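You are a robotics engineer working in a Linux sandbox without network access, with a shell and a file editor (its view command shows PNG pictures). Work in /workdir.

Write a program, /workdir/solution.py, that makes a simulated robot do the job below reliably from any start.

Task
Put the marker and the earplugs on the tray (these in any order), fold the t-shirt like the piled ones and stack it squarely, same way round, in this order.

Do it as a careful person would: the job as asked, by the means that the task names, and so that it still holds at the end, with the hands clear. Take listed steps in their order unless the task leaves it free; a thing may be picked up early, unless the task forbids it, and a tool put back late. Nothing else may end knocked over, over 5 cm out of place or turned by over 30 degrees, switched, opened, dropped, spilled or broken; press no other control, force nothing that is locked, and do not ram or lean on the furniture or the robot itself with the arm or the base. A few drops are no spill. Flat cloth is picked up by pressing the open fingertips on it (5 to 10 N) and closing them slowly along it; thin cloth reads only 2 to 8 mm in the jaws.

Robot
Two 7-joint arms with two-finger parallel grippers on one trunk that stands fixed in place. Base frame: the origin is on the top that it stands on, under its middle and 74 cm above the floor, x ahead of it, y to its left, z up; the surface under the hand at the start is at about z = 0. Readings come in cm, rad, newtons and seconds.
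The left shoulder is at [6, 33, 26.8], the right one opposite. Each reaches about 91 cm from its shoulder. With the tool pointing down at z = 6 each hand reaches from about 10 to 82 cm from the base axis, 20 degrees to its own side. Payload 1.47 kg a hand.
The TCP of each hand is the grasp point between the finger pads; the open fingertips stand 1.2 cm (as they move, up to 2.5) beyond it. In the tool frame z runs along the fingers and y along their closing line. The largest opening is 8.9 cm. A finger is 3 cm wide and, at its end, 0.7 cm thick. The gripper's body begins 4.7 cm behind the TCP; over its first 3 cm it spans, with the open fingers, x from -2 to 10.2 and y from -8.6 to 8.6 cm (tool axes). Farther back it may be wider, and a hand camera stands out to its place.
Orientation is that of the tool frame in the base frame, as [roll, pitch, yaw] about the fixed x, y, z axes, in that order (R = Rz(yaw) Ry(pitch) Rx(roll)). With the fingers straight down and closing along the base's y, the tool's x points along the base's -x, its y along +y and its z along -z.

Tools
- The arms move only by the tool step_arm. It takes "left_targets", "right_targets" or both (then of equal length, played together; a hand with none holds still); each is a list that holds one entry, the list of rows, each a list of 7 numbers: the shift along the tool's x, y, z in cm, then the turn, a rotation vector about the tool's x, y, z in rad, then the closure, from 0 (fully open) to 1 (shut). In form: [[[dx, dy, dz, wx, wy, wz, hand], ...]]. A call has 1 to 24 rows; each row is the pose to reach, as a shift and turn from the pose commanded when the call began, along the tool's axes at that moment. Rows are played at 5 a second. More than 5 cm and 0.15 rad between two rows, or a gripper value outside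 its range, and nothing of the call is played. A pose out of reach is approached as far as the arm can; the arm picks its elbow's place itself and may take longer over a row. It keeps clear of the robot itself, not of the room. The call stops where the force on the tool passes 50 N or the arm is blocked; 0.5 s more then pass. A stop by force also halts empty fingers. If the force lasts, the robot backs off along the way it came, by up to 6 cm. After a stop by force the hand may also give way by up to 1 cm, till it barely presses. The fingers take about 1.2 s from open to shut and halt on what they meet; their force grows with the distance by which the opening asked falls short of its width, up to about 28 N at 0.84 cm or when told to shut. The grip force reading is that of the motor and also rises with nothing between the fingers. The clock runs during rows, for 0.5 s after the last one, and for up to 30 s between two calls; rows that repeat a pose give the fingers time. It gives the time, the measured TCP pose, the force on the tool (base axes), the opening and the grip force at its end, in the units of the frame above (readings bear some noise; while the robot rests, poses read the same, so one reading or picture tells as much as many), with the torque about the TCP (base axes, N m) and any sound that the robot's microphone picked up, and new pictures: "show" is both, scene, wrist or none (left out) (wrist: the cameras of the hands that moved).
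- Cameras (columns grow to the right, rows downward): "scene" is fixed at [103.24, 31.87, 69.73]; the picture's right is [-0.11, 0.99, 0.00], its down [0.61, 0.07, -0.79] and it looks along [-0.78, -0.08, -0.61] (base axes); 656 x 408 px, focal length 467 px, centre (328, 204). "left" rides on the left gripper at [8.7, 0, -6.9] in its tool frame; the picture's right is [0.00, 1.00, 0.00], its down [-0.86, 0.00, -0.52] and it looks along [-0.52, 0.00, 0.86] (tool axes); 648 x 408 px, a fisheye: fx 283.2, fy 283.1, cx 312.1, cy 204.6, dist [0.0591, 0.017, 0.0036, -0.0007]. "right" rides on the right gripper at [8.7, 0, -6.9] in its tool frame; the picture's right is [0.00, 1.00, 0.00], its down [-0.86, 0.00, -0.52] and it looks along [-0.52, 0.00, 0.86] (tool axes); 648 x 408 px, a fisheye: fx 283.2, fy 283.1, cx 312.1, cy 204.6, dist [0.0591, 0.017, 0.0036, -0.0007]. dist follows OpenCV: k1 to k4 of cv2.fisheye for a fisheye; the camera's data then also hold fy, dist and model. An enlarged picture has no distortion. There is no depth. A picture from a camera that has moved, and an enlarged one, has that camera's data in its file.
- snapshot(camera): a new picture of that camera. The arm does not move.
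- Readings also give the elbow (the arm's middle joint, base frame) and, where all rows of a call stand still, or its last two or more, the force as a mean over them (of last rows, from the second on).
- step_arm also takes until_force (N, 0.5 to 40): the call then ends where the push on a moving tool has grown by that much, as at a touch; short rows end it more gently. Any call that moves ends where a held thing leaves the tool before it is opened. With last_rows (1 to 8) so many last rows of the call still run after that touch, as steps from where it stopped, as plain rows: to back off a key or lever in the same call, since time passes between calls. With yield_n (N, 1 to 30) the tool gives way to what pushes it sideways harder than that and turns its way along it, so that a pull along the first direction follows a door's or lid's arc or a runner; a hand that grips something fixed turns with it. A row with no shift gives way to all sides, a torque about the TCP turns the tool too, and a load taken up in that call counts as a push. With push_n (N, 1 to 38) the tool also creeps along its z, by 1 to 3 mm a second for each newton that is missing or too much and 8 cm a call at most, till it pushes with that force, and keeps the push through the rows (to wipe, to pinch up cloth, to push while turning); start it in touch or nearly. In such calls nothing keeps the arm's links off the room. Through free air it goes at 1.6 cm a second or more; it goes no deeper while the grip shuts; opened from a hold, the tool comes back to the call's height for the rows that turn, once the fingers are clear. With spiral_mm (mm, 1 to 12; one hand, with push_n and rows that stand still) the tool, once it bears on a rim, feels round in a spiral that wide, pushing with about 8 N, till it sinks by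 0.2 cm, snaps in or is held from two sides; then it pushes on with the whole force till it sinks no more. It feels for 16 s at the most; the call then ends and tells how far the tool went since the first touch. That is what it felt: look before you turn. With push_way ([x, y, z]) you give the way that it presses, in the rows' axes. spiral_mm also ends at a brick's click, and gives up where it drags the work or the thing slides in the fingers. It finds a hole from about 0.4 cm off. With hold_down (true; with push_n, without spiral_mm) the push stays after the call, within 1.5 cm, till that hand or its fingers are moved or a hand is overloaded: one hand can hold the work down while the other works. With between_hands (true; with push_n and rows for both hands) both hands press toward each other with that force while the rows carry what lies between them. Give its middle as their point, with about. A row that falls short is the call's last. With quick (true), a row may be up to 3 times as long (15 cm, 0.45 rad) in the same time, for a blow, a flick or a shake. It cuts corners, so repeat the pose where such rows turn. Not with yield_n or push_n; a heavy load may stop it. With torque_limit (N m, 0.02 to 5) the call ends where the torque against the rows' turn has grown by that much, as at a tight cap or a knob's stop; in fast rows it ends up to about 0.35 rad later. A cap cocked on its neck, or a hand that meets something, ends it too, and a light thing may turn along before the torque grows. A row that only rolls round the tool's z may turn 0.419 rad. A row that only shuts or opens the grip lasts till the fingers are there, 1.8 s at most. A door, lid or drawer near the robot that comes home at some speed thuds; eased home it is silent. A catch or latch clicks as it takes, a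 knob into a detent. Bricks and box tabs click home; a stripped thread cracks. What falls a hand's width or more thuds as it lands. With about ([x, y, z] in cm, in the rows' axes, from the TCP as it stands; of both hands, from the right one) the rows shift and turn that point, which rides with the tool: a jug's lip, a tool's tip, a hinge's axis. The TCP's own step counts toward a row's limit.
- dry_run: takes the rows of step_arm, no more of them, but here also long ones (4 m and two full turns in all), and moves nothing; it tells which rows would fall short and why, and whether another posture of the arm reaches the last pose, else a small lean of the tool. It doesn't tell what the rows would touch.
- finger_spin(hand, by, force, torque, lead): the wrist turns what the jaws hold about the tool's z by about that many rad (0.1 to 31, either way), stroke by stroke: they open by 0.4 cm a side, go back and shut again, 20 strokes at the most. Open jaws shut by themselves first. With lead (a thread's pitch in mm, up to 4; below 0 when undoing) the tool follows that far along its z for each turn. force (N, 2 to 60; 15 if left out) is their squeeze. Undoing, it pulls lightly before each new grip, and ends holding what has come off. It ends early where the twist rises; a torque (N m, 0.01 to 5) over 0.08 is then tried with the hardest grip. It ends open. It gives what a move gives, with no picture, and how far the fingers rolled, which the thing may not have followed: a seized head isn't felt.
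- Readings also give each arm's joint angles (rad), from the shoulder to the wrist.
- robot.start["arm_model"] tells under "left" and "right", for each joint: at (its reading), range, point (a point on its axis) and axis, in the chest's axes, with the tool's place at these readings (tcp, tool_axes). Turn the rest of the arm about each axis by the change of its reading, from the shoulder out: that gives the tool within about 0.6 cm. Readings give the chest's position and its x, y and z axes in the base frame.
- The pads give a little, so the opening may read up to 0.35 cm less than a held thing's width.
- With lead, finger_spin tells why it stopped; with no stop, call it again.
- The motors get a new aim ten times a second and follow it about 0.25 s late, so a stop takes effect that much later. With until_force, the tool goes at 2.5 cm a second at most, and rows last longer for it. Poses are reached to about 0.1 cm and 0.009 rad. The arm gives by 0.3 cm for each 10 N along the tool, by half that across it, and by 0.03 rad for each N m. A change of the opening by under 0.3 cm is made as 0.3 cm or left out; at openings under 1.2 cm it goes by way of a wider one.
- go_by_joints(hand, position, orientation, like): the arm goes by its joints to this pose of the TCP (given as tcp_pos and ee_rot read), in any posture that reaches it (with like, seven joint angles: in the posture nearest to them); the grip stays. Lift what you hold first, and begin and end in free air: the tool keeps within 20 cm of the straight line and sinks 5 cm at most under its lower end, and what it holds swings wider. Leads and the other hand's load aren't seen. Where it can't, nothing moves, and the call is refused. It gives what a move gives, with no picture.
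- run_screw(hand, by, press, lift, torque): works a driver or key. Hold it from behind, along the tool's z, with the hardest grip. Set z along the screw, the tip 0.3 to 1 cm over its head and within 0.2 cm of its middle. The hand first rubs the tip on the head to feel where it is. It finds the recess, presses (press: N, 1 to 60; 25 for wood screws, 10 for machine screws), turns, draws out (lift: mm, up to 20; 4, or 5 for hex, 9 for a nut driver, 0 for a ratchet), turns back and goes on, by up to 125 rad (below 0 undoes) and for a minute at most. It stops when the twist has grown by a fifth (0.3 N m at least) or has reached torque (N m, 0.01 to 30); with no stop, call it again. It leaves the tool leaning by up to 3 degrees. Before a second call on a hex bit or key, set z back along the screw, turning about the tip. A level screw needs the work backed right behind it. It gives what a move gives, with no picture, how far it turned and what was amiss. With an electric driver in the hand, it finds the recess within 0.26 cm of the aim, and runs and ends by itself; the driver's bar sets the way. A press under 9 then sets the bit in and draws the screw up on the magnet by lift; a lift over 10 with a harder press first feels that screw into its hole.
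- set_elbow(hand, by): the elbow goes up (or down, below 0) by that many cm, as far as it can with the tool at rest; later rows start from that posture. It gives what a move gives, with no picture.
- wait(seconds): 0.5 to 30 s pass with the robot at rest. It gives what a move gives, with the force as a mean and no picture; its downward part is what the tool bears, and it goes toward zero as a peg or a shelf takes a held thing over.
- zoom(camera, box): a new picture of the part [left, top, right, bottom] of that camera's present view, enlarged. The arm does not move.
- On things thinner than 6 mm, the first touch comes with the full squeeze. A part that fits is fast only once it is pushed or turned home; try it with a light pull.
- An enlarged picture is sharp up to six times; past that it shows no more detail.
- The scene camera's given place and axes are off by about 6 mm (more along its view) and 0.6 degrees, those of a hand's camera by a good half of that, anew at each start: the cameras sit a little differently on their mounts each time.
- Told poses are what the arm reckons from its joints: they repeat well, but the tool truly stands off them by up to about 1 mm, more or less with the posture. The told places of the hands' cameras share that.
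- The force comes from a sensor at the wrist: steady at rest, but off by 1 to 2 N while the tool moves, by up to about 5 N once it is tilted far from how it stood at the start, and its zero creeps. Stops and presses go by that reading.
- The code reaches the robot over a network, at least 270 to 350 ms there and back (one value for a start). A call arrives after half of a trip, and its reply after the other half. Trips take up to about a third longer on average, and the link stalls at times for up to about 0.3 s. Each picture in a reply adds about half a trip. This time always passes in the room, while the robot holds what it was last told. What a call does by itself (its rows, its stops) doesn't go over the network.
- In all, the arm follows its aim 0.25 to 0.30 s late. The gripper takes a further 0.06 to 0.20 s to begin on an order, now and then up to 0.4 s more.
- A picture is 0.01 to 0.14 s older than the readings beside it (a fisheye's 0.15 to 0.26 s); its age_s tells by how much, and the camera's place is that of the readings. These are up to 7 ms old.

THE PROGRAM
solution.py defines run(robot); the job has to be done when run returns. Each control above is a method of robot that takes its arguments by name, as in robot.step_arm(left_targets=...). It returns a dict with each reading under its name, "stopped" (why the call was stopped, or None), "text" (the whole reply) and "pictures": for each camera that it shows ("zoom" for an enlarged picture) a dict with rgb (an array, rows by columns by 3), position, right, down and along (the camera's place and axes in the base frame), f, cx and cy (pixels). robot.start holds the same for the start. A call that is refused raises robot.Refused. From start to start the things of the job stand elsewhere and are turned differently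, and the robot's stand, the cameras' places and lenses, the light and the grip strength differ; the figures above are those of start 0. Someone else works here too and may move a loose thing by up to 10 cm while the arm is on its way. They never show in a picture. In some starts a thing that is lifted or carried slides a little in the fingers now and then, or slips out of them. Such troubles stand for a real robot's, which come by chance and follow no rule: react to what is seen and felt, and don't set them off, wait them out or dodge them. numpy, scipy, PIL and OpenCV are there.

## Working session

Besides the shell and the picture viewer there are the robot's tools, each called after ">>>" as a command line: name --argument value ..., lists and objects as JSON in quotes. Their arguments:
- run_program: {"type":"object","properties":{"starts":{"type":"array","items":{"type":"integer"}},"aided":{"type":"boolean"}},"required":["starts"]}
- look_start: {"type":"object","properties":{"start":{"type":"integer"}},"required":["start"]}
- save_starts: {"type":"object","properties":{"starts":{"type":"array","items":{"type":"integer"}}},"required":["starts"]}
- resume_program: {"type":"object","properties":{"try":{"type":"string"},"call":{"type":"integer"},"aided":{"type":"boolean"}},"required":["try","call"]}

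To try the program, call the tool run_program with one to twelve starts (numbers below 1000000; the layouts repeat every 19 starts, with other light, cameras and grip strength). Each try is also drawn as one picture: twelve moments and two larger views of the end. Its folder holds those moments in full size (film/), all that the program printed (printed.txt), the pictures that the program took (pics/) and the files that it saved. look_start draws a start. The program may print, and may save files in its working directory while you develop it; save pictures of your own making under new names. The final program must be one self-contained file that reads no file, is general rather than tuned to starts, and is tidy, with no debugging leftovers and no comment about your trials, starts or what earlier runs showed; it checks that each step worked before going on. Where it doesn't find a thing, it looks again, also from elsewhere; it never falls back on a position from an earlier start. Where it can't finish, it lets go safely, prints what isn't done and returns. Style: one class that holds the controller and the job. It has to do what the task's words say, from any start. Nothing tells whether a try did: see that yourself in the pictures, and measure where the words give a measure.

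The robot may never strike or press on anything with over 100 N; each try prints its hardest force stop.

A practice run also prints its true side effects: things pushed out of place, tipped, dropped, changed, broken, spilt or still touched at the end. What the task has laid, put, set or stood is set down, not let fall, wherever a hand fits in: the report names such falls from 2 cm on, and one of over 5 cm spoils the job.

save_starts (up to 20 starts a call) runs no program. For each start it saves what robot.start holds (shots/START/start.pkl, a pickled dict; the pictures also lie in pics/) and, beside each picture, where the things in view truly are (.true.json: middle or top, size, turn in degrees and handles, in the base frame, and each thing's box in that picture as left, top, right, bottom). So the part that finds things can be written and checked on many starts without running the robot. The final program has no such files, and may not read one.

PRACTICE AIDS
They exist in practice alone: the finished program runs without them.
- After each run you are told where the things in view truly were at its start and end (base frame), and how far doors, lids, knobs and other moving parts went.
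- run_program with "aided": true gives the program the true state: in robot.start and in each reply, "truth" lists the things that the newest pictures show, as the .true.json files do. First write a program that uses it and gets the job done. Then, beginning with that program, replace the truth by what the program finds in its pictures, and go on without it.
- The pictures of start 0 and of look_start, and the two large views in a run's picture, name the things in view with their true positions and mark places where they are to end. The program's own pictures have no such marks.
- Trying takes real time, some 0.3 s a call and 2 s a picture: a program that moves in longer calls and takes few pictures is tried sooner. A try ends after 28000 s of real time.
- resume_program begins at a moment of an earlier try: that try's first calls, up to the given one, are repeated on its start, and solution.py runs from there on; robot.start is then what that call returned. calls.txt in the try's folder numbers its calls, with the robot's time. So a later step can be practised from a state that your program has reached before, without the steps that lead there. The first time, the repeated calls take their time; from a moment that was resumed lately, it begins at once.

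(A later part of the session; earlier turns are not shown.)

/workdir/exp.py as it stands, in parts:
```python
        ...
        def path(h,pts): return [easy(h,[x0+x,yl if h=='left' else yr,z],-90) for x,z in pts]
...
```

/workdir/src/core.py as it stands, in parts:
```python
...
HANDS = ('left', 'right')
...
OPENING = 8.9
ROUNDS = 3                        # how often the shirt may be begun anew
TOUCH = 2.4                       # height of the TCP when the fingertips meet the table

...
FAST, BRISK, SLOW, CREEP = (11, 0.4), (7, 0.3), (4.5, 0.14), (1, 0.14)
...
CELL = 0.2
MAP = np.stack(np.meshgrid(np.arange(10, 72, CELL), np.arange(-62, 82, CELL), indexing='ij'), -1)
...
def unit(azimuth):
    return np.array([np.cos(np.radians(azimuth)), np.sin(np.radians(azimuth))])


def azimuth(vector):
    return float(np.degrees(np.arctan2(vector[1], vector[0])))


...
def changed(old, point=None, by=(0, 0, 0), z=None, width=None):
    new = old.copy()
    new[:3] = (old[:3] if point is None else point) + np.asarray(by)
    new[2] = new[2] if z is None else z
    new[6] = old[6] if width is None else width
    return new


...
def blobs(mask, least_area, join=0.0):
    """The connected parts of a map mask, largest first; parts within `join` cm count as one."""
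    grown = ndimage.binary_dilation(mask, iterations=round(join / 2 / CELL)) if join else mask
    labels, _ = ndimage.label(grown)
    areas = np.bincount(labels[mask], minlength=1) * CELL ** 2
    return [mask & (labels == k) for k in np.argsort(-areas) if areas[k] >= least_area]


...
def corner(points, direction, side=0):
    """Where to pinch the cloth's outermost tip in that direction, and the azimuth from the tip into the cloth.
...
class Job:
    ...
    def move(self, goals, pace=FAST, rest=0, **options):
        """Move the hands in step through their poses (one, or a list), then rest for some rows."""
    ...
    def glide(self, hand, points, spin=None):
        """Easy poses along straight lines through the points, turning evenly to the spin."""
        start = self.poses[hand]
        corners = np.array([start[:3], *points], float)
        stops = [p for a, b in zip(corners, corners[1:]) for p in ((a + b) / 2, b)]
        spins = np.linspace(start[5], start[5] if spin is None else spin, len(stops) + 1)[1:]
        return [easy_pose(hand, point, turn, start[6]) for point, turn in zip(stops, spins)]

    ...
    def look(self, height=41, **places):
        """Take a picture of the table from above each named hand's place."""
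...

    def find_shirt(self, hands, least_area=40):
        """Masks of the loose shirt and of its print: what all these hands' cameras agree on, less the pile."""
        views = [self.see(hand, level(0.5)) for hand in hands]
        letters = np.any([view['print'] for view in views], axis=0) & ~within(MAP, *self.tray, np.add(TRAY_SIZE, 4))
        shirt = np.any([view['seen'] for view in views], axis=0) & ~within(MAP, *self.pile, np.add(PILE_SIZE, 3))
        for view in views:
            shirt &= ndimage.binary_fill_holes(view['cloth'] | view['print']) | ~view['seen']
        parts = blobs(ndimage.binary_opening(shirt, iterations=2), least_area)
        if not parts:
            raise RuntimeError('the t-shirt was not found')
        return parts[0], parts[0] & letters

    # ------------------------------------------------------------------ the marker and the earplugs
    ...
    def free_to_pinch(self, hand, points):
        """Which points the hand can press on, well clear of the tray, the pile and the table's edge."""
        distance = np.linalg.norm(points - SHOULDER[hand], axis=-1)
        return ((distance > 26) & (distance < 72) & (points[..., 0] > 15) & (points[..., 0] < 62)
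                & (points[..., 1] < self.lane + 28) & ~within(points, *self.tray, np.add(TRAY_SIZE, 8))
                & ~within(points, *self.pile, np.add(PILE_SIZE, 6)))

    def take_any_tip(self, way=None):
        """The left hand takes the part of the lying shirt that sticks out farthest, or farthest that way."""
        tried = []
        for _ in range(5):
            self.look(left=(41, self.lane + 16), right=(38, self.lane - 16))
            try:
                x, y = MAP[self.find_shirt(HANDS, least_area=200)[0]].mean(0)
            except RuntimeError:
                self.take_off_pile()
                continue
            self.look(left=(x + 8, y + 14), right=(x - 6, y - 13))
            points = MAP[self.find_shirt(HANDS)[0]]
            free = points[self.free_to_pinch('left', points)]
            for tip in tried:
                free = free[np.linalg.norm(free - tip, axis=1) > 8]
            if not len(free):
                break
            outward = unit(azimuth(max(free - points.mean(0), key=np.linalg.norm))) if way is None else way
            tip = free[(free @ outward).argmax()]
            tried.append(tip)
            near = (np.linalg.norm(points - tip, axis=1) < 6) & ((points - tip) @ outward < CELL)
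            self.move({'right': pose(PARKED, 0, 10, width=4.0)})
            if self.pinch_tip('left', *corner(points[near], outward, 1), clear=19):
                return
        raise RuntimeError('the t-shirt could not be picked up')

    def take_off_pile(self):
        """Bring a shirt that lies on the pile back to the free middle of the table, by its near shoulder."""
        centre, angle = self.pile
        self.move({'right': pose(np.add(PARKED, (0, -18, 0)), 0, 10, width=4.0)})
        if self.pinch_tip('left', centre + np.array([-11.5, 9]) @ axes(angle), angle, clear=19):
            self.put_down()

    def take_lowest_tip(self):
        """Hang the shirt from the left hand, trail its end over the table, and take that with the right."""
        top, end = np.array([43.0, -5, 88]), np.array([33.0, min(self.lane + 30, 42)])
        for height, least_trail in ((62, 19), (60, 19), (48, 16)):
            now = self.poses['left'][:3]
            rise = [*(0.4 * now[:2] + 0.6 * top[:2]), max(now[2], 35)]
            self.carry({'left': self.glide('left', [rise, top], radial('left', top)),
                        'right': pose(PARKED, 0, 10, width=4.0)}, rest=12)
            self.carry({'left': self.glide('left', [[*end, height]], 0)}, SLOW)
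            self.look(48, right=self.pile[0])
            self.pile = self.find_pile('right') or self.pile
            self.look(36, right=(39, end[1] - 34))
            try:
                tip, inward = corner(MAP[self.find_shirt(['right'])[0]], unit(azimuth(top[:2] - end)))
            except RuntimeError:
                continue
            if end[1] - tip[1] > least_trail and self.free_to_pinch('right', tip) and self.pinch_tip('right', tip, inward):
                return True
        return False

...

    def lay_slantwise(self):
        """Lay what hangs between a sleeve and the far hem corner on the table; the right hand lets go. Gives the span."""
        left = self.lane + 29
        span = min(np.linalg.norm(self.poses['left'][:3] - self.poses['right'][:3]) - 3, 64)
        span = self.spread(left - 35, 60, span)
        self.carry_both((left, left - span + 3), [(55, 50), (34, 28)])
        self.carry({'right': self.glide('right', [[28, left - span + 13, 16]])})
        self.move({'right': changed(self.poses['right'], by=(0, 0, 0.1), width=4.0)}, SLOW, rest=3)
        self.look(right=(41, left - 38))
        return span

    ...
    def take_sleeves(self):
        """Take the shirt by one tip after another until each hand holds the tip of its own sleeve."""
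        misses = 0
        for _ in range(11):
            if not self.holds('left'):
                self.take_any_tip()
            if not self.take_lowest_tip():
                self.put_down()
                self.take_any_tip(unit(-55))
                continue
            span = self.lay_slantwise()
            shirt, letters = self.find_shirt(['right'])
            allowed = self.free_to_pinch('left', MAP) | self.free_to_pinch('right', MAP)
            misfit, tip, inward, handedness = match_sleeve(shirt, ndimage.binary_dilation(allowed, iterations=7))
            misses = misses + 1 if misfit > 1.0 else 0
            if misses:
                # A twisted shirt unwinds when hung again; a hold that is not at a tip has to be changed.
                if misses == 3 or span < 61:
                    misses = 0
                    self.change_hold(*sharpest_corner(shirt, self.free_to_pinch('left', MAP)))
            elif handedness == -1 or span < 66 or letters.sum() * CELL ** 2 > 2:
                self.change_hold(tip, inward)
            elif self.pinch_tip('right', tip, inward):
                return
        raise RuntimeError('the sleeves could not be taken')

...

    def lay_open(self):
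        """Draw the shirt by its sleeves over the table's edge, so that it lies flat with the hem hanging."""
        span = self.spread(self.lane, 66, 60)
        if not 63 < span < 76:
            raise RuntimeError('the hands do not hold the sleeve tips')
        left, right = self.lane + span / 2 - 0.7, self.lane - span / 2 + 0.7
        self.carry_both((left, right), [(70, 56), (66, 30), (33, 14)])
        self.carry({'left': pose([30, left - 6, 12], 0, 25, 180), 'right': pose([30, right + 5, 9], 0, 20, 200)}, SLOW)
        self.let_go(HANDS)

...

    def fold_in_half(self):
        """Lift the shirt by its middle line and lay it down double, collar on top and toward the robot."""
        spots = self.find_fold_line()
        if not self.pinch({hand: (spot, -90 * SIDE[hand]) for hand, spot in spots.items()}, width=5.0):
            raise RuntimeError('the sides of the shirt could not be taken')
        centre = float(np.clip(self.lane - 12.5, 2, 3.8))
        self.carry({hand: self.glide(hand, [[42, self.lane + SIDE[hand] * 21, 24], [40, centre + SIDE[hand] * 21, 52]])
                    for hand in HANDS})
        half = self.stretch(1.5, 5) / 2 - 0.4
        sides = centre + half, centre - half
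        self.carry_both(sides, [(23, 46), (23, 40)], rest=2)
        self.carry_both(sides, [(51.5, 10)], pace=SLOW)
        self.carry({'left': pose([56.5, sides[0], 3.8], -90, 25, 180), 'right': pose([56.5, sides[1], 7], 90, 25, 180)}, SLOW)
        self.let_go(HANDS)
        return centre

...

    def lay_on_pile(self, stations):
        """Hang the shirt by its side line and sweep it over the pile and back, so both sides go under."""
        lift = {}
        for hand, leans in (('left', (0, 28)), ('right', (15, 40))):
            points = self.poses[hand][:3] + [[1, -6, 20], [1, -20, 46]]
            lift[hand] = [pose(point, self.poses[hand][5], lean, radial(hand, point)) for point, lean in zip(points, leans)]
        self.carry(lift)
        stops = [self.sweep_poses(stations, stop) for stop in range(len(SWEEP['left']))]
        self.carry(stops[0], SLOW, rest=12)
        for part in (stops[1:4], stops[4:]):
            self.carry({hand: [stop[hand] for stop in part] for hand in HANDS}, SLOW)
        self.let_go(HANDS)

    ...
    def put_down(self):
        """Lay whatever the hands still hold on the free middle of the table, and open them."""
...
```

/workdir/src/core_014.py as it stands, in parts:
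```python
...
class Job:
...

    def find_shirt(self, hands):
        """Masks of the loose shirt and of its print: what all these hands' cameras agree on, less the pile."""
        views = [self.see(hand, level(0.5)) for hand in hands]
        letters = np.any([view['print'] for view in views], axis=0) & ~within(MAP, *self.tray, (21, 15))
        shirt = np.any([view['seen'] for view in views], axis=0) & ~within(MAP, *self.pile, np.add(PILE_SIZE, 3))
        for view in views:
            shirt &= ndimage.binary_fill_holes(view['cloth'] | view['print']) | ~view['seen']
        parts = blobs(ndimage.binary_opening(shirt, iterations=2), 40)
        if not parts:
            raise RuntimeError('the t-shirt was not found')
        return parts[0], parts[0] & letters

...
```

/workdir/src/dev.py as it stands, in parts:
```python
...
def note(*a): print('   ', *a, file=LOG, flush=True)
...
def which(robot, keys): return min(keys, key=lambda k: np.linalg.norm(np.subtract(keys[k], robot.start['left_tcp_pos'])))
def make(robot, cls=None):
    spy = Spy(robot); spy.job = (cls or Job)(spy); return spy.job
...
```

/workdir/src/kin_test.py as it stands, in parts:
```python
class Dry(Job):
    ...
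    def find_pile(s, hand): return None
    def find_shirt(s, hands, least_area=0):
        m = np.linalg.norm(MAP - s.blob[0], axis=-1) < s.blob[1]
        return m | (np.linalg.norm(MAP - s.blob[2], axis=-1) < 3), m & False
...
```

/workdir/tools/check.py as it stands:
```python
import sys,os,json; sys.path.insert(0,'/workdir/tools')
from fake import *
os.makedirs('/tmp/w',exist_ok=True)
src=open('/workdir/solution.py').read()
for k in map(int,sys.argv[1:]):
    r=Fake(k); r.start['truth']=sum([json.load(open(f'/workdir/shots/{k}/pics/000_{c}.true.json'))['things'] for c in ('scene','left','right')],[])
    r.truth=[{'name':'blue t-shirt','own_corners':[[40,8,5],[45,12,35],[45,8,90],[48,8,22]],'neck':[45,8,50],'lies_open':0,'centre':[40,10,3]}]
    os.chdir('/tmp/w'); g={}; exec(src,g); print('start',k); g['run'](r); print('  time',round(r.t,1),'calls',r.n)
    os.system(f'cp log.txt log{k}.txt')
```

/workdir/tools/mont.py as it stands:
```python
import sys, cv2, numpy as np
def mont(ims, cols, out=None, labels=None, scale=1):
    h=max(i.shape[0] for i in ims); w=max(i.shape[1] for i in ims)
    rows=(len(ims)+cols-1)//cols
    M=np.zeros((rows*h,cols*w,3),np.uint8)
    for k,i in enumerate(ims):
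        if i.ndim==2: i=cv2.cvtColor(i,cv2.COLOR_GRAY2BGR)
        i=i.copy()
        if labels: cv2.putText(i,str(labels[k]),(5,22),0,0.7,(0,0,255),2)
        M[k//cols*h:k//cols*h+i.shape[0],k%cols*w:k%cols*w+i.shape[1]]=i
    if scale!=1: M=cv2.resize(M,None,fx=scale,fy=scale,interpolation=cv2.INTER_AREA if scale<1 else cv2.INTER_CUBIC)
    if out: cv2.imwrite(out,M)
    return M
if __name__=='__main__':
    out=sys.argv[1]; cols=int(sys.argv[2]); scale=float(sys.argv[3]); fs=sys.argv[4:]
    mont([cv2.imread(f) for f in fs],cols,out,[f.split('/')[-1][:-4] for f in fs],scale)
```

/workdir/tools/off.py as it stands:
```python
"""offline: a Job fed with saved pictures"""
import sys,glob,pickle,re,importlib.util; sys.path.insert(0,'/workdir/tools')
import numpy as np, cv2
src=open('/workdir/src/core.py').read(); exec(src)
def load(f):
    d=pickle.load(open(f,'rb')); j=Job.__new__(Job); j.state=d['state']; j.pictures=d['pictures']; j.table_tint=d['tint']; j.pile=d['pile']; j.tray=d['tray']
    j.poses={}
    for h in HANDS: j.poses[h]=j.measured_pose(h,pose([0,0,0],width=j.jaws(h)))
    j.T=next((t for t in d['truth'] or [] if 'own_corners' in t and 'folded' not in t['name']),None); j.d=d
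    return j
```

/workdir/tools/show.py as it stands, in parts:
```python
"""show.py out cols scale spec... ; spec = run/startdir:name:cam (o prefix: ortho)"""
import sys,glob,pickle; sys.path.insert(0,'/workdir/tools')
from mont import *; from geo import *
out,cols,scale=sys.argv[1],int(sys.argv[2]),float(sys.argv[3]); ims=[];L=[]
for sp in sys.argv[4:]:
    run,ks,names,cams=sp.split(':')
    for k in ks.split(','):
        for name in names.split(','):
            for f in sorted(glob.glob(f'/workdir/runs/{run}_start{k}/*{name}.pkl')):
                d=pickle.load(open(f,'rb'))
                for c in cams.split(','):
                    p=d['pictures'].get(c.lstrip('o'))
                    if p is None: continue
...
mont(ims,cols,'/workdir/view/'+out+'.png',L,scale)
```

```bash
cd /workdir && sed -n 1,32p runs/017_start42/log.txt | cut -c1-200; python3 tools/show.py a 3 0.8 017:42:pick:left 2>&1 | tail -2
```

```text
#1 t=2.8/8 survey.look  |L 41.0 30.0 41.0 w4.0 F 0.5 0.6 0.3 |R 39.5 -27.2 41.0 w4.03 F -0.1 -0.1 0.1 
    = find_pile ([38.44, -33.0], -7.05)
    = find_tray ([49.48, 47.91], -37.72)
#2 t=4.7/12 put_on_tray.look  |L 41.0 30.0 41.0 w4.0 F 0.5 0.6 0.3 |R 39.5 -27.2 41.0 w4.03 F 0.0 -0.1 0.1 
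    = find_earplugs ([52.76, 28.86], -7.13)
    = find_tray ([49.53, 47.89], -38.05)
#3 t=6.8/17 put_on_tray.pick  |L 52.7 28.8 16.0 w6.0 F 0.0 0.0 -0.1 |R 39.5 -27.2 41.0 w4.03 F -0.1 0.0 0.0 
    = find_earplugs ([52.67, 28.66], -7.59)
#4 t=8.4/20 put_on_tray.pick  |L 52.6 28.6 6.0 w6.0 F 0.0 0.2 -0.3 |R 39.5 -27.2 41.0 w4.03 F -0.1 0.1 -0.1 
#5 t=10.6/23 put_on_tray.pick  |L 52.7 28.7 2.8 w6.0 F 0.3 0.1 0.3 |R 39.5 -27.2 41.0 w4.03 F -0.1 0.0 0.0 
#6 t=12.7/26 put_on_tray.pick  |L 52.6 28.6 2.8 w0.0 F 0.1 0.0 0.0 |R 39.5 -27.2 41.0 w4.03 F 0.0 0.0 -0.2 
#7 t=14.5/29 pick.open_and_rise  |L 52.6 28.6 2.8 w5.95 F 0.0 0.0 0.0 |R 39.5 -27.2 41.0 w4.03 F -0.1 0.1 0.0 
#8 t=16.0/31 pick.open_and_rise  |L 52.6 28.7 18.0 w5.95 F -0.1 0.6 -0.9 |R 39.5 -27.2 41.0 w4.03 F -0.1 0.1 0.0 
    = pick False
#9 t=17.9/35 put_on_tray.look  |L 41.0 30.0 41.0 w3.97 F 0.5 0.7 0.3 |R 39.5 -27.2 41.0 w4.03 F -0.1 0.0 0.0 
    = find_earplugs ([47.7, 27.3], 0.00)
    = find_tray ([49.48, 47.89], -37.87)
#10 t=20.0/39 put_on_tray.pick  |L 47.7 27.3 16.1 w5.95 F -0.1 0.1 -0.1 |R 39.5 -27.2 41.0 w4.03 F -0.2 0.1 0.1 
    = find_earplugs ([47.6, 27.1], 0.00)
#11 t=21.5/41 put_on_tray.pick  |L 47.6 27.1 6.0 w5.95 F -0.6 -0.1 -0.4 |R 39.5 -27.2 41.0 w4.03 F -0.1 0.0 0.1 
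#12 t=23.7/44 put_on_tray.pick  |L 47.6 27.1 2.8 w5.95 F 0.0 0.1 0.0 |R 39.5 -27.2 41.0 w4.03 F -0.1 0.1 0.0 
#13 t=25.6/47 put_on_tray.pick  |L 47.7 27.1 2.8 w3.2 F 0.0 0.1 0.3 |R 39.5 -27.2 41.0 w4.03 F -0.1 0.0 0.0 
    = pick True
#14 t=28.2/55 put_on_tray.set_on_tray  |L 48.4 46.4 7.4 w3.2 F 0.0 0.0 -0.2 |R 39.5 -27.2 41.0 w4.03 F -0.2 -0.1 0.0 
    = confirm_tray True
#15 t=29.7/58 put_on_tray.set_on_tray  |L 48.6 46.0 5.0 w3.2 F 0.0 0.0 -0.2 |R 39.5 -27.2 41.0 w4.03 F -0.1 -0.1 0.0 
#16 t=31.7/62 put_on_tray.set_on_tray  |L 48.7 46.0 3.2 w3.2 F 0.4 0.3 0.5 |R 39.5 -27.2 41.0 w4.03 F -0.2 0.0 0.0 stopped in row 3 (left hand): the force on the tool changed by as much as was as
#17 t=33.2/64 set_on_tray.open_and_rise  |L 48.7 46.0 3.2 w4.4 F 0.1 0.2 -0.2 |R 39.5 -27.2 41.0 w4.03 F -0.1 0.0 0.1 
#18 t=34.6/66 set_on_tray.open_and_rise  |L 48.6 46.0 17.9 w4.4 F 0.2 -0.1 -0.3 |R 39.5 -27.2 41.0 w4.03 F -0.1 0.1 0.1 
#19 t=36.5/70 put_on_tray.look  |L 40.8 29.9 40.9 w4.03 F 0.5 0.7 0.2 |R 39.5 -27.2 41.0 w4.03 F -0.2 -0.1 0.1 
    = find_earplugs ([48.85, 47.34], -36.87)
    = find_tray ([49.52, 47.88], -37.97)
```

View /workdir/view/a.png

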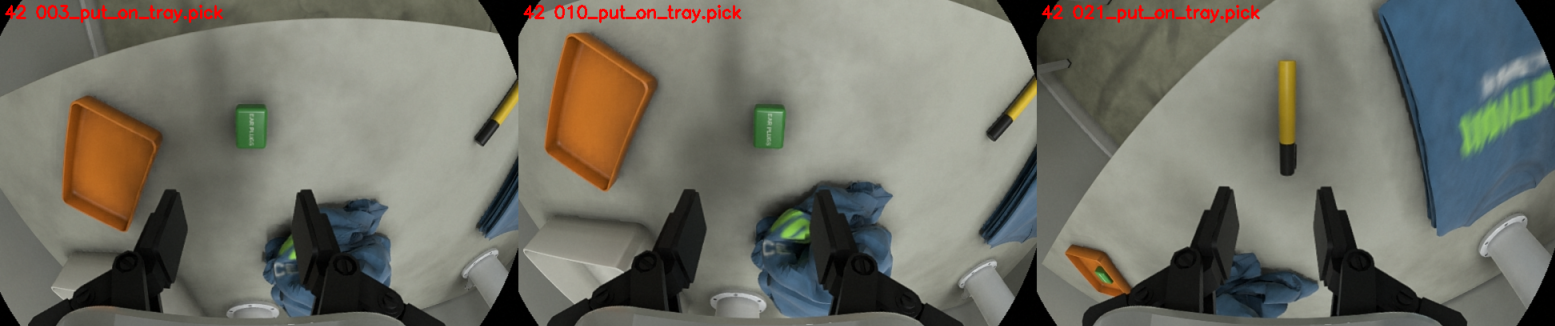

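```bash
cd /workdir && python3 - <<'EOF'
s=open('src/core.py').read()
def rep(a,b):
    global s
    assert s.count(a)==1,(s.count(a),a)
    s=s.replace(a,b)
rep("    def find_shirt(self, hands, least_area=40):","    def find_shirt(self, hands):")
rep("""        parts = blobs(ndimage.binary_opening(shirt, iterations=2), least_area)
        if not parts:
            raise RuntimeError('the t-shirt was not found')
        return parts[0], parts[0] & letters
""","""        parts = blobs(ndimage.binary_opening(shirt, iterations=2), 40) or [np.zeros_like(shirt)]
        return parts[0], parts[0] & letters
""")
rep("""            try:
                x, y = MAP[self.find_shirt(HANDS, least_area=200)[0]].mean(0)
            except RuntimeError:
                self.take_off_pile()
                continue
""","""            shirt = self.find_shirt(HANDS)[0]
            if (shirt & self.free_to_pinch('left', MAP)).sum() * CELL ** 2 < 90:
                self.take_off_pile()
                continue
            x, y = MAP[shirt].mean(0)
""")
rep("""            try:
                tip, inward = corner(MAP[self.find_shirt(['right'])[0]], unit(azimuth(top[:2] - end)))
            except RuntimeError:
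                continue
""","""            trail = MAP[self.find_shirt(['right'])[0]]
            if not len(trail):
                continue
            tip, inward = corner(trail, unit(azimuth(top[:2] - end)))
""")
rep("""        for _ in range(11):
""","""        while self.state['t'] < PATIENCE:
""")
rep("""ROUNDS = 3                        # how often the shirt may be begun anew
""","""ROUNDS = 5                        # how often the shirt may be begun anew
PATIENCE = 1700                   # seconds after which no further hold on it is tried
""")
rep("""                self.put_down()
        raise RuntimeError('no attempt""","""                self.put_down()
            if self.state['t'] > PATIENCE:
                break
        raise RuntimeError('no attempt""")
open('src/core.py','w').write(s)
EOF
python3 - <<'EOF'
import sys; sys.path.insert(0,'/workdir/tools')
from off import *
for f in sorted(glob.glob('/workdir/runs/01[67]_start*/*take_any_tip.look.pkl')):
    j=load(f)
    if len(j.pictures)<2: continue
    sh=j.find_shirt(HANDS)[0]
    print(f.split('/')[3][2:].replace('_start',':'),f.split('/')[4][:3],int(sh.sum()*.04),int((sh&j.free_to_pinch('left',MAP)).sum()*.04),end=' | ')
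EOF
```

```text
6:19 031 409 212 | 6:19 032 347 216 | 6:19 111 97 0 | 6:19 120 462 426 | 6:19 121 489 459 | 6:19 163 1057 1007 | 6:19 164 1078 1018 | 6:22 024 478 356 | 6:22 025 373 315 | 6:22 099 159 0 | 6:22 108 536 457 | 6:22 109 570 477 | 6:22 180 724 641 | 6:22 181 728 648 | 6:25 026 478 222 | 6:25 027 346 207 | 6:25 091 106 0 | 6:25 100 247 247 | 6:25 101 230 230 | 6:25 133 332 295 | 6:25 134 260 248 | 6:26 024 474 304 | 6:26 025 372 271 | 6:27 026 397 211 | 6:27 029 339 210 | 6:29 026 482 312 | 6:29 027 369 273 | 6:30 026 419 212 | 6:30 027 357 217 | 6:32 024 468 288 | 6:32 025 362 257 | 6:33 024 404 217 | 6:33 025 345 217 | 6:35 027 480 300 | 6:35 030 364 264 | 6:35 099 1050 918 | 6:35 100 1044 916 | 6:35 169 1150 1035 | 6:35 170 1150 1033 | 6:36 024 407 210 | 6:36 025 341 211 | 6:37 024 475 349 | 6:37 025 378 324 | 6:37 089 108 0 | 6:37 097 453 421 | 6:37 098 505 458 | 6:37 106 451 420 | 6:37 109 506 458 | 6:37 117 451 420 | 6:37 120 508 460 | 6:37 128 511 450 | 6:37 129 512 453 | 6:37 200 694 617 | 6:37 203 685 620 | 7:40 024 403 204 | 7:40 025 350 207 | 7:41 024 471 346 | 7:41 025 341 286 | 7:42 033 410 211 | 7:42 034 358 214 | 7:43 024 480 296 | 7:43 027 370 262 | 7:46 024 420 210 | 7:46 025 349 213 | 7:47 026 391 216 | 7:47 027 341 213 | 7:48 026 484 312 | 7:48 027 368 272 | 7:51 026 484 299 | 7:51 027 374 265 | 7:51 152 556 495 | 7:51 153 557 495 | 7:51 219 683 630 | 7:51 220 689 632 | 7:52 026 411 206 | 7:52 027 353 211 | 7:53 026 461 281 | 7:53 027 371 258 | 7:54 025 482 293 | 7:54 026 366 261 | 7:55 024 400 210 | 7:55 025 351 210 | 
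```

```bash
cd /workdir && cat > src/var.py <<'EOF'

KEYS = {19: [38.45, 51.31, 30.98], 22: [36.6, 50.08, 30.53], 25: [18.65, 70.97, 37.22], 26: [37.74, 51.77, 33.9], 27: [44.42, 49.43, 30.16], 29: [34.17, 51.59, 33.97], 30: [18.68, 70.99, 31.71], 32: [41.9, 46.28, 35.6], 33: [34.87, 52.62, 36.72], 35: [30.73, 47.5, 38.89], 36: [33.03, 50.84, 38.62], 37: [36.57, 52.56, 36.16]}
FAULTS = {26: ('take_lowest_tip', 2, 'left'), 27: ('lay_slantwise', 1, 'left'), 29: ('lay_open', 1, 'right'), 30: ('lay_open', 1, 'left'),
          32: ('fold_in_half', 2, 'right'), 33: ('lay_on_pile', 3, 'left'), 36: ('lay_on_pile', 4, 'right')}
class Test(Job):
    redo = 0; passes = 0; fault = None; count = 0; k = 0; slipped = (); shifted = False
    def drop(s, hand):
        note('= FAULT', hand)
        s.move({hand: changed(s.poses[hand], width=4.5)}, SLOW, rest=4); s.move({hand: changed(s.poses[hand], width=0.0)}, SLOW, rest=4)
    def carry(s, goals, pace=BRISK, **o):
        if s.fault and STACK[-1] == s.fault[0]:
            s.count += 1
            if s.count == s.fault[1]:
                if s.k == 30: Job.carry(s, {h: s.glide(h, [(70, s.poses[h][1], 56), (66, s.poses[h][1], 40)]) for h in HANDS})
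                s.drop(s.fault[2])
        return Job.carry(s, goals, pace, **o)
    def set_on_tray(s, name, side):
        if s.k == 37 and name not in s.slipped:
            s.slipped += (name,)
            s.move({'left': [changed(s.poses['left'], z=7.3), changed(s.poses['left'], by=(0, 6, 0), z=7.3)]}, SLOW); s.drop('left')
        return Job.set_on_tray(s, name, side)
    def find_marker(s, hand):
        r = Job.find_marker(s, hand)
        if s.k == 35 and r and not s.shifted and STACK[-1] == 'pick' and np.linalg.norm(r[0] - s.poses['left'][:2]) < 2:
            s.shifted = True; note('= FAULT shift'); s.move({'left': changed(s.poses['left'], by=(*(2.5 * unit(r[1])), 0))})
            return r[0] + 1.0 * unit(r[1]), r[1]
        if s.k == 35 and r and s.shifted is False and STACK[-1] == 'put_on_tray': return r
        return r
    def pick(s, name, finder, centre, angle):
        if s.k == 35 and name == 'marker' and not s.shifted:
            s.shifted = True; note('= FAULT off-centre'); c = centre + 4.5 * unit(angle)
            return Job.pick(s, name, lambda h: (c, angle), c, angle)
        return Job.pick(s, name, finder, centre, angle)
    def check_stack(s):
        s.passes += 1
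        try: Job.check_stack(s); note('= stack good')
        except RuntimeError: note('= stack bad')
        if s.passes <= s.redo: raise RuntimeError('forced')
del Test.find_marker
def run(robot):
    global PATIENCE
    PATIENCE = 950
    k = which(robot, KEYS); note('= start', k)
    j = make(robot, Test); j.k = k; j.redo = int(k in (19, 22, 25)); j.fault = FAULTS.get(k); j.run()
EOF
cat src/core.py src/dev.py src/kin_test.py > solution.py && sed -i 's/def find_shirt(s, hands, least_area=0)/def find_shirt(s, hands)/' src/kin_test.py && python3 tools/check.py 0 3 2>&1 | tail -30; cat src/core.py src/dev.py src/var.py > solution.py; python3 -c "import solution"; rm -f log.txt; cp src/core.py src/core_020.py
```

```text
start 0
lane 16.300000000000708
 -- any 1
 -- low 10
 -- slant 19
 -- open 29
 -- half 35
 -- side 52
 -- pile 58
  !! call 64 {'arms': (0.6, 3)}
 -- off 65
  time 175.0 calls 81
start 3
lane 8.900000000000603
 -- any 1
 -- low 10
  !! call 14 {'shelf': (-44.44, 2)}
 -- slant 19
 -- open 29
 -- half 35
 -- side 52
 -- pile 58
  !! call 61 {'arms': (2.31, 10)}
  !! call 62 {'arms': (2.79, 1)}
 -- off 65
  time 175.0 calls 81
```

```bash
cd /workdir && sed -i "s/                s.drop(s.fault\[2\])/                s.drop(s.fault[2]); raise RuntimeError('injected slip')/" src/var.py && grep -n "injected" src/var.py && cat src/core.py src/dev.py src/var.py > solution.py && python3 -c "import solution" && rm -f log.txt
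```

```text
15:                s.drop(s.fault[2]); raise RuntimeError('injected slip')
```

>>> run_program --starts '[19,22,25,26,27,29,30,32,33,35,36,37]' --aided true

```text
start 19: the program ran to its end; ended at 692 s after 249 calls; force stops 0; side effects: none; picture: runs/020_start19/film.png
truly, at the start (base frame, cm): marker middle [50.3, -1.1, 0.8], turned 120.0 degrees; tray middle [48.5, 55.9, 1.4], turned -141.0 degrees; earplugs middle [51.5, 22.9, 1.0], turned -93.0 degrees; blue t-shirt middle [28.9, 18.5, 4.1], its own corners (two of the hem, then the upper outer ends) [[19.4, 17.2, 0.9], [29.7, 20.7, 0.1], [20.3, 7.8, 0.8], [21.3, 24.9, 0.1]], the middle of its top edge [39.5, 15.0, 0.4], 12% lying open; washing basket middle [16.8, 56.8, 4.5], turned 167.0 degrees
truly, at the end (base frame, cm): marker middle [47.6, 57.4, 1.2], turned -140.0 degrees; tray middle [48.7, 55.6, 1.4], turned -141.0 degrees; earplugs middle [50.1, 53.9, 1.4], turned 39.0 degrees; blue t-shirt middle [42.9, -27.0, 5.4], its own corners (two of the hem, then the upper outer ends) [[31.7, -25.3, 4.4], [28.5, -23.6, 4.1], [39.2, -33.0, 5.8], [35.8, -22.0, 4.0]], the middle of its top edge [24.2, -28.7, 4.1], 28% lying open; folded work shirt middle [40.1, -26.9, 2.9], turned 97.0 degrees
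The attempt at the t-shirt ends, as forced.
The attempt at the t-shirt ends, as the hands do not hold the sleeve tips.

start 22: the program ran to its end; ended at 961 s after 330 calls; force stops 1, the hardest at 50 N; side effects: none; picture: runs/020_start22/film.png
truly, at the start (base frame, cm): marker middle [48.2, -4.8, 0.8], turned -2.0 degrees; tray middle [51.0, 50.3, 1.4], turned -126.0 degrees; earplugs middle [48.7, 25.5, 1.0], turned -4.0 degrees; blue t-shirt middle [30.1, 10.5, 4.1], its own corners (two of the hem, then the upper outer ends) [[39.6, 11.8, 0.9], [29.3, 8.3, 0.1], [38.7, 21.2, 0.8], [37.7, 4.1, 0.1]], the middle of its top edge [19.5, 14.0, 0.4], 12% lying open; washing basket middle [20.1, 57.1, 4.5], turned -174.0 degrees
truly, at the end (base frame, cm): marker middle [48.4, 52.0, 1.2], turned 54.0 degrees; tray middle [50.8, 50.4, 1.4], turned -126.0 degrees; earplugs middle [52.3, 48.9, 1.4], turned 54.0 degrees; blue t-shirt middle [53.4, -2.2, 4.0], its own corners (two of the hem, then the upper outer ends) [[53.5, 6.7, 0.3], [40.6, 3.0, 0.1], [61.8, -9.8, 0.1], [47.2, -8.4, 0.1]], the middle of its top edge [46.6, -3.6, 0.3], 13% lying open
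The attempt at the t-shirt ends, as forced.
The attempt at the t-shirt ends, as the sleeves could not be taken.
Stopped, as no attempt at the t-shirt worked. Not done: fold and stack the t-shirt.

start 25: the program ran to its end; ended at 969 s after 340 calls; force stops 1, the hardest at 50 N; side effects: none; picture: runs/020_start25/film.png
truly, at the start (base frame, cm): marker middle [54.1, 1.5, 0.8], turned -35.0 degrees; tray middle [46.7, 66.3, 1.4], turned 146.0 degrees; earplugs middle [51.5, 33.7, 1.0], turned -142.0 degrees; blue t-shirt middle [30.1, 20.5, 4.1], its own corners (two of the hem, then the upper outer ends) [[39.6, 21.8, 0.9], [29.3, 18.3, 0.1], [38.7, 31.2, 0.8], [37.7, 14.0, 0.1]], the middle of its top edge [19.5, 24.0, 0.4], 12% lying open; washing basket middle [11.6, 67.7, 4.5], turned -177.0 degrees; folded work shirt middle [37.2, -23.9, 2.9], turned 106.0 degrees; folded work shirt middle [36.1, -24.8, 0.9], turned 103.0 degrees
truly, at the end (base frame, cm): marker middle [47.8, 67.1, 1.2], turned -35.0 degrees; tray middle [46.2, 65.6, 1.4], turned 146.0 degrees; earplugs middle [44.8, 63.3, 1.4], turned 145.0 degrees; blue t-shirt middle [36.6, 30.4, 3.7], its own corners (two of the hem, then the upper outer ends) [[31.3, 40.9, 5.3], [45.3, 25.9, 2.6], [53.2, 24.5, 2.5], [43.4, 28.8, 7.0]], the middle of its top edge [30.5, 43.7, 0.9], 18% lying open; folded work shirt middle [37.0, -24.0, 2.9], turned 107.0 degrees; folded work shirt middle [35.9, -24.9, 0.9], turned 105.0 degrees; washing basket middle [11.6, 67.7, 4.5], turned -177.0 degrees
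The attempt at the t-shirt ends, as forced.
The attempt at the t-shirt ends, as the shirt slipped out when drawn taut.
The attempt at the t-shirt ends, as the shirt slipped out when drawn taut.
The attempt at the t-shirt ends, as the print does not show on the doubled shirt.
The attempt at the t-shirt ends, as the sleeves could not be taken.
Stopped, as no attempt at the t-shirt worked. Not done: fold and stack the t-shirt.

start 26: the program ran to its end; ended at 509 s after 198 calls; force stops 1, the hardest at 50 N; side effects: none; picture: runs/020_start26/film.png
truly, at the start (base frame, cm): marker middle [50.3, 0.9, 0.8], turned 176.0 degrees; tray middle [51.4, 63.2, 1.4], turned 102.0 degrees; earplugs middle [57.6, 21.5, 1.0], turned 142.0 degrees; blue t-shirt middle [30.1, 15.5, 4.1], its own corners (two of the hem, then the upper outer ends) [[39.6, 16.8, 0.9], [29.3, 13.3, 0.1], [38.7, 26.2, 0.8], [37.7, 9.0, 0.1]], the middle of its top edge [19.5, 19.0, 0.4], 12% lying open; washing basket middle [21.0, 58.7, 4.5], turned 163.0 degrees
truly, at the end (base frame, cm): marker middle [53.5, 63.5, 1.2], turned -78.0 degrees; tray middle [51.0, 63.1, 1.4], turned 102.0 degrees; earplugs middle [48.8, 62.5, 1.4], turned -78.0 degrees; blue t-shirt middle [43.9, -30.9, 5.1], its own corners (two of the hem, then the upper outer ends) [[29.5, -32.5, 4.1], [28.6, -26.1, 4.3], [40.0, -37.8, 5.2], [39.3, -25.8, 4.0]], the middle of its top edge [26.3, -27.4, 4.1], 28% lying open; folded work shirt middle [42.5, -29.9, 2.9], turned 86.0 degrees
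The attempt at the t-shirt ends, as injected slip.
The attempt at the t-shirt ends, as the shirt was lost or held back on the way.

start 27: the program ran to its end; ended at 915 s after 317 calls; force stops 0; side effects: none; picture: runs/020_start27/film.png
truly, at the start (base frame, cm): marker middle [46.9, 2.0, 0.8], turned 143.0 degrees; tray middle [42.6, 56.2, 1.4], turned -2.0 degrees; earplugs middle [52.9, 24.1, 1.0], turned 34.0 degrees; blue t-shirt middle [28.9, 18.5, 4.1], its own corners (two of the hem, then the upper outer ends) [[19.4, 17.2, 0.9], [29.7, 20.7, 0.1], [20.3, 7.8, 0.8], [21.3, 24.9, 0.1]], the middle of its top edge [39.5, 15.0, 0.4], 12% lying open; washing basket middle [13.6, 58.7, 4.5], turned 167.0 degrees; folded work shirt middle [36.9, -29.5, 2.9], turned 99.0 degrees
truly, at the end (base frame, cm): marker middle [43.1, 57.7, 1.2], turned 178.0 degrees; tray middle [42.7, 56.0, 1.4], turned -2.0 degrees; earplugs middle [42.5, 53.3, 1.4], turned -2.0 degrees; blue t-shirt middle [39.0, -29.6, 5.2], its own corners (two of the hem, then the upper outer ends) [[27.0, -30.6, 4.5], [26.1, -23.5, 4.4], [34.9, -36.1, 5.2], [33.6, -25.1, 4.0]], the middle of its top edge [20.9, -31.4, 4.1], 28% lying open
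The attempt at the t-shirt ends, as injected slip.

start 29: the program ran to its end; ended at 357 s after 129 calls; force stops 0; side effects: none; picture: runs/020_start29/film.png
truly, at the start (base frame, cm): marker middle [49.5, 2.2, 0.8], turned -140.0 degrees; tray middle [48.0, 51.0, 1.4], turned -55.0 degrees; earplugs middle [48.8, 31.3, 1.0], turned 72.0 degrees; blue t-shirt middle [30.1, 15.5, 4.1], its own corners (two of the hem, then the upper outer ends) [[39.6, 16.8, 0.9], [29.3, 13.3, 0.1], [38.7, 26.2, 0.8], [37.7, 9.0, 0.1]], the middle of its top edge [19.5, 19.0, 0.4], 12% lying open; washing basket middle [18.0, 59.8, 4.5], turned -178.0 degrees; folded work shirt middle [41.5, -28.8, 2.9], turned 90.0 degrees
truly, at the end (base frame, cm): marker middle [49.6, 51.8, 1.2], turned 125.0 degrees; tray middle [47.7, 50.8, 1.4], turned -55.0 degrees; earplugs middle [45.7, 49.4, 1.4], turned -56.0 degrees; blue t-shirt middle [43.8, -29.6, 5.0], its own corners (two of the hem, then the upper outer ends) [[28.1, -33.5, 4.1], [29.5, -28.1, 4.1], [37.7, -37.0, 4.9], [41.7, -24.0, 4.0]], the middle of its top edge [25.5, -29.0, 4.1], 28% lying open; folded work shirt middle [41.5, -28.8, 2.9], turned 90.0 degrees
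The attempt at the t-shirt ends, as injected slip.

start 30: the program ran to its end; ended at 875 s after 306 calls; force stops 0; side effects: none; picture: runs/020_start30/film.png
truly, at the start (base frame, cm): marker middle [47.6, -0.8, 0.8], turned 36.0 degrees; tray middle [43.2, 54.8, 1.4], turned -34.0 degrees; earplugs middle [57.1, 21.8, 1.0], turned 97.0 degrees; blue t-shirt middle [28.9, 18.5, 4.1], its own corners (two of the hem, then the upper outer ends) [[19.4, 17.2, 0.9], [29.7, 20.7, 0.1], [20.3, 7.8, 0.8], [21.3, 24.9, 0.1]], the middle of its top edge [39.5, 15.0, 0.4], 12% lying open; washing basket middle [14.9, 58.1, 4.5], turned 176.0 degrees
truly, at the end (base frame, cm): marker middle [44.4, 55.7, 1.2], turned -34.0 degrees; tray middle [43.0, 54.6, 1.4], turned -34.0 degrees; earplugs middle [42.4, 52.7, 1.4], turned 146.0 degrees; blue t-shirt middle [39.5, -27.9, 5.0], its own corners (two of the hem, then the upper outer ends) [[25.9, -30.8, 4.7], [23.0, -24.3, 4.2], [37.4, -34.0, 5.0], [35.3, -25.0, 4.2]], the middle of its top edge [21.5, -27.7, 4.1], 29% lying open; folded work shirt middle [37.4, -27.1, 2.9], turned 98.0 degrees
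The attempt at the t-shirt ends, as injected slip.

start 32: the program ran to its end; ended at 448 s after 171 calls; force stops 0; side effects: none; picture: runs/020_start32/film.png
truly, at the start (base frame, cm): marker middle [48.2, -3.1, 0.8], turned -31.0 degrees; tray middle [48.7, 59.2, 1.4], turned -38.0 degrees; earplugs middle [58.5, 24.6, 1.0], turned -44.0 degrees; blue t-shirt middle [30.1, 15.5, 4.1], its own corners (two of the hem, then the upper outer ends) [[39.6, 16.8, 0.9], [29.3, 13.3, 0.1], [38.7, 26.2, 0.8], [37.7, 9.0, 0.1]], the middle of its top edge [19.5, 19.0, 0.4], 12% lying open; washing basket middle [19.1, 56.3, 4.5], turned -174.0 degrees
truly, at the end (base frame, cm): marker middle [49.4, 60.3, 1.2], turned -39.0 degrees; tray middle [48.2, 58.6, 1.4], turned -39.0 degrees; earplugs middle [46.6, 56.5, 1.4], turned -39.0 degrees; blue t-shirt middle [40.6, -31.0, 5.3], its own corners (two of the hem, then the upper outer ends) [[31.8, -30.9, 4.6], [26.4, -30.3, 4.1], [36.8, -38.2, 5.2], [35.2, -27.8, 4.6]], the middle of its top edge [22.0, -35.2, 4.1], 29% lying open; folded work shirt middle [37.4, -31.2, 2.9], turned 106.0 degrees
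The attempt at the t-shirt ends, as injected slip.

start 33: the program ran to its end; ended at 505 s after 185 calls; force stops 0; side effects: none; picture: runs/020_start33/film.png
truly, at the start (base frame, cm): marker middle [56.2, 3.0, 0.8], turned -147.0 degrees; tray middle [44.0, 58.0, 1.4], turned -139.0 degrees; earplugs middle [51.5, 30.7, 1.0], turned 81.0 degrees; blue t-shirt middle [28.9, 18.5, 4.1], its own corners (two of the hem, then the upper outer ends) [[19.4, 17.2, 0.9], [29.7, 20.7, 0.1], [20.3, 7.8, 0.8], [21.3, 24.9, 0.1]], the middle of its top edge [39.5, 15.0, 0.4], 12% lying open; folded work shirt middle [37.3, -28.0, 2.9], turned 79.0 degrees; washing basket middle [12.1, 60.3, 4.5], turned 175.0 degrees; folded work shirt middle [35.7, -28.2, 0.9], turned 76.0 degrees
truly, at the end (base frame, cm): marker middle [43.3, 59.6, 1.2], turned -139.0 degrees; tray middle [44.2, 57.7, 1.4], turned -139.0 degrees; earplugs middle [45.7, 55.9, 1.4], turned 40.0 degrees; blue t-shirt middle [38.4, -28.3, 5.4], its own corners (two of the hem, then the upper outer ends) [[23.9, -28.4, 4.1], [25.2, -21.7, 4.2], [32.6, -33.7, 6.2], [35.3, -23.3, 4.3]], the middle of its top edge [22.4, -25.3, 4.2], 26% lying open
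The attempt at the t-shirt ends, as injected slip.

start 35: the program ran to its end; ended at 247 s after 103 calls; force stops 0; side effects: none; picture: runs/020_start35/film.png
truly, at the start (base frame, cm): marker middle [52.7, 1.6, 0.8], turned 101.0 degrees; tray middle [44.2, 49.4, 1.4], turned -76.0 degrees; earplugs middle [55.4, 23.3, 1.0], turned 138.0 degrees; blue t-shirt middle [30.1, 15.5, 4.1], its own corners (two of the hem, then the upper outer ends) [[39.6, 16.8, 0.9], [29.3, 13.3, 0.1], [38.7, 26.2, 0.8], [37.7, 9.1, 0.1]], the middle of its top edge [19.5, 19.0, 0.4], 12% lying open; washing basket middle [14.2, 58.8, 4.5], turned -173.0 degrees; folded work shirt middle [36.1, -29.3, 2.9], turned 96.0 degrees; folded work shirt middle [34.6, -30.4, 0.9], turned 93.0 degrees
truly, at the end (base frame, cm): marker middle [43.5, 50.8, 1.3], turned -79.0 degrees; tray middle [42.7, 49.1, 1.4], turned -77.0 degrees; earplugs middle [40.5, 48.8, 1.4], turned -77.0 degrees; blue t-shirt middle [37.7, -29.6, 5.2], its own corners (two of the hem, then the upper outer ends) [[23.0, -34.1, 4.4], [23.0, -26.8, 4.8], [32.4, -33.8, 5.1], [33.1, -25.2, 4.0]], the middle of its top edge [20.6, -31.2, 4.1], 27% lying open

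start 36: the program ran to its end; ended at 596 s after 216 calls; force stops 0; side effects: none; picture: runs/020_start36/film.png
truly, at the start (base frame, cm): marker middle [52.8, 5.0, 0.8], turned 51.0 degrees; tray middle [43.7, 52.7, 1.4], turned -72.0 degrees; earplugs middle [56.8, 24.1, 1.0], turned 129.0 degrees; blue t-shirt middle [28.9, 18.5, 4.1], its own corners (two of the hem, then the upper outer ends) [[19.4, 17.2, 0.9], [29.7, 20.7, 0.1], [20.3, 7.8, 0.8], [21.3, 24.9, 0.1]], the middle of its top edge [39.5, 15.0, 0.4], 12% lying open; washing basket middle [14.2, 58.7, 4.5], turned 159.0 degrees
truly, at the end (base frame, cm): marker middle [45.9, 53.8, 1.2], turned 107.0 degrees; tray middle [43.7, 52.7, 1.4], turned -72.0 degrees; earplugs middle [41.6, 52.2, 1.4], turned -72.0 degrees; blue t-shirt middle [41.6, -28.4, 5.2], its own corners (two of the hem, then the upper outer ends) [[27.4, -31.6, 4.3], [24.6, -25.3, 4.0], [39.3, -35.3, 5.1], [35.9, -24.0, 4.0]], the middle of its top edge [24.5, -30.1, 4.1], 27% lying open; folded work shirt middle [39.5, -28.1, 2.9], turned 99.0 degrees
The attempt at the t-shirt ends, as injected slip.

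start 37: the program ran to its end; ended at 276 s after 112 calls; force stops 0; side effects: none; picture: runs/020_start37/film.png
truly, at the start (base frame, cm): marker middle [48.0, 0.4, 0.8], turned -6.0 degrees; tray middle [50.6, 57.1, 1.4], turned -75.0 degrees; earplugs middle [54.4, 20.0, 1.0], turned -114.0 degrees; blue t-shirt middle [30.1, 10.5, 4.1], its own corners (two of the hem, then the upper outer ends) [[39.6, 11.8, 0.9], [29.3, 8.3, 0.1], [38.7, 21.2, 0.8], [37.7, 4.0, 0.1]], the middle of its top edge [19.5, 14.0, 0.4], 12% lying open; washing basket middle [21.8, 55.9, 4.5], turned 174.0 degrees
truly, at the end (base frame, cm): marker middle [52.1, 57.7, 1.2], turned 105.0 degrees; tray middle [50.0, 56.9, 1.4], turned -75.0 degrees; earplugs middle [47.9, 56.2, 1.4], turned -74.0 degrees; blue t-shirt middle [39.9, -38.6, 5.2], its own corners (two of the hem, then the upper outer ends) [[25.5, -37.7, 4.6], [27.3, -28.9, 4.9], [34.5, -41.2, 5.2], [37.4, -35.4, 4.0]], the middle of its top edge [23.0, -34.0, 4.1], 28% lying open; folded work shirt middle [38.4, -37.2, 2.9], turned 77.0 degrees
```

```bash
cd /workdir; grep -H -E "^#" runs/020_start*/log.txt | grep -E "stopped|block" | grep -vE "stretch|set_on_tray" | sed 's/runs\/020_//; s/log.txt.//' | cut -c1-240; grep -H "ELBOW left" runs/020_start*/log.txt | head; for k in 19 22 25 26 27 30 32 33 36; do echo -n "== $k: "; grep -E "^ +(= (FAULT|spread|match_sleeve|take_lowest_tip F|stack|find_half)|!! )" runs/020_start$k/log.txt | sed -E 's/ *= //; s/match_sleeve \(([0-9.]+), \[.*\], [-0-9.]+, (-?1)\)/m\1(\2)/; s/spread /s/; s/find_half_fold.*, ([0-9.]+)\)/half \1/; s/ *!! ([a-z_]+).*/!\1/' | tr '\n' ' '; echo; done
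```

```text
start22/#278 t=800.7/8881 pinch_tip.pinch  |L 35.9 -16.8 6.1 w3.99 F -0.6 1.2 3.2 |R 48.0 -30.0 32.0 w3.99 F 0.5 0.3 -0.1 stopped in row 2 (left hand): the force on the tool passed its limit at 50 N (th
start25/#222 t=632.1/7383 fold_and_stack.put_down  |L 49.2 50.5 71.2 w4.01 F 0.5 -0.4 0.4 |R 46.1 23.4 46.3 w0.4 F -0.4 1.0 -0.6 stopped in row 15 (right hand): the force on the tool passed its limit at 50 N (
start26/#46 t=101.3/823 take_lowest_tip.carry  |L 46.9 -7.8 33.0 w0.0 F -0.2 0.3 0.1 |R 48.1 -29.9 32.0 w4.0 F 0.2 -0.1 -0.2 stopped in row 6 (left hand): the held thing left the tool; the commanded pose i
start26/#131 t=331.6/5088 pinch_tip.pinch  |L 36.3 -13.4 6.0 w4.04 F 0.9 0.2 2.5 |R 48.0 -30.0 32.1 w4.04 F 0.1 -0.1 0.0 stopped in row 2 (left hand): the force on the tool passed its limit at 50 N (th
start35/#29 t=60.7/103 put_on_tray.pick  |L 47.7 44.5 5.0 w4.56 F -0.6 0.2 1.5 |R 39.5 -27.2 41.0 w3.98 F 0.1 -0.1 0.0 stopped in row 3 (left hand): the force on the tool changed by as much as was as
== 19: s72.74 m0.31(1) s69.71 half 35.14 stack good s67.63 m0.65(1) s57.84 !lay_open s64.93 m0.70(1) s71.81 m0.63(1) s69.45 m0.64(1) s66.81 half 36.00 stack good 
== 22: s74.99 m0.33(1) s67.55 half 36.65 stack good s56.43 m1.56(1) s63.26 m1.50(1) s65.05 m1.29(1) s63.94 m1.10(1) s66.78 m1.57(1) s67.58 m1.32(1) s70.30 m1.65(1) s68.80 m1.67(1) s63.89 m1.37(1) !take_sleeves !fold_and_stack 
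== 25: s74.36 m0.61(1) s67.39 half 34.94 stack good s69.22 m1.30(1) s73.97 m0.80(1) !stretch !sthe !lay_open s68.47 m1.16(1) s65.06 m1.18(1) !stretch !sthe !lay_slantwise !take_sleeves s62.89 m0.95(1) s73.08 m0.74(1) s66.78 !find_half_fold take_lowest_tip False !take_sleeves !fold_and_stack 
== 26: FAULT left !take_lowest_tip !take_sleeves !carry !take_lowest_tip !take_sleeves take_lowest_tip False s69.49 m1.29(1) s71.70 m1.37(1) s70.33 m1.42(1) s69.13 m0.64(1) s64.49 half 34.67 stack good 
== 27: s71.79 FAULT left !lay_slantwise !take_sleeves s67.20 m1.46(-1) s66.36 m1.45(-1) s64.84 m1.50(-1) take_lowest_tip False s56.03 m1.35(1) s66.12 m1.36(1) s68.29 m1.83(-1) s67.93 m1.61(-1) s69.76 m0.63(1) s71.55 m0.81(1) s64.30 half 35.14 stack good 
== 30: s72.82 m0.43(1) s67.02 FAULT left !lay_open s60.23 m1.60(-1) s59.44 m1.58(-1) take_lowest_tip False s64.84 m1.32(1) s63.30 m1.48(1) s60.05 m1.05(1) s72.83 m0.62(1) s64.16 half 35.04 stack good 
== 32: s72.33 m0.47(1) s67.50 FAULT right !fold_in_half s71.07 m0.58(1) s67.36 m0.56(1) s64.22 half 35.54 stack good 
== 33: s71.64 m0.54(1) s67.73 half 35.12 FAULT left !lay_on_pile s64.10 m0.49(1) s72.68 m0.69(1) s65.96 half 35.17 stack good 
== 36: s72.05 m0.44(1) s68.37 half 35.44 FAULT right !lay_on_pile s62.39 m0.55(1) s77.48 m0.57(1) s73.78 m0.59(1) s65.85 half 35.10 stack good 
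```

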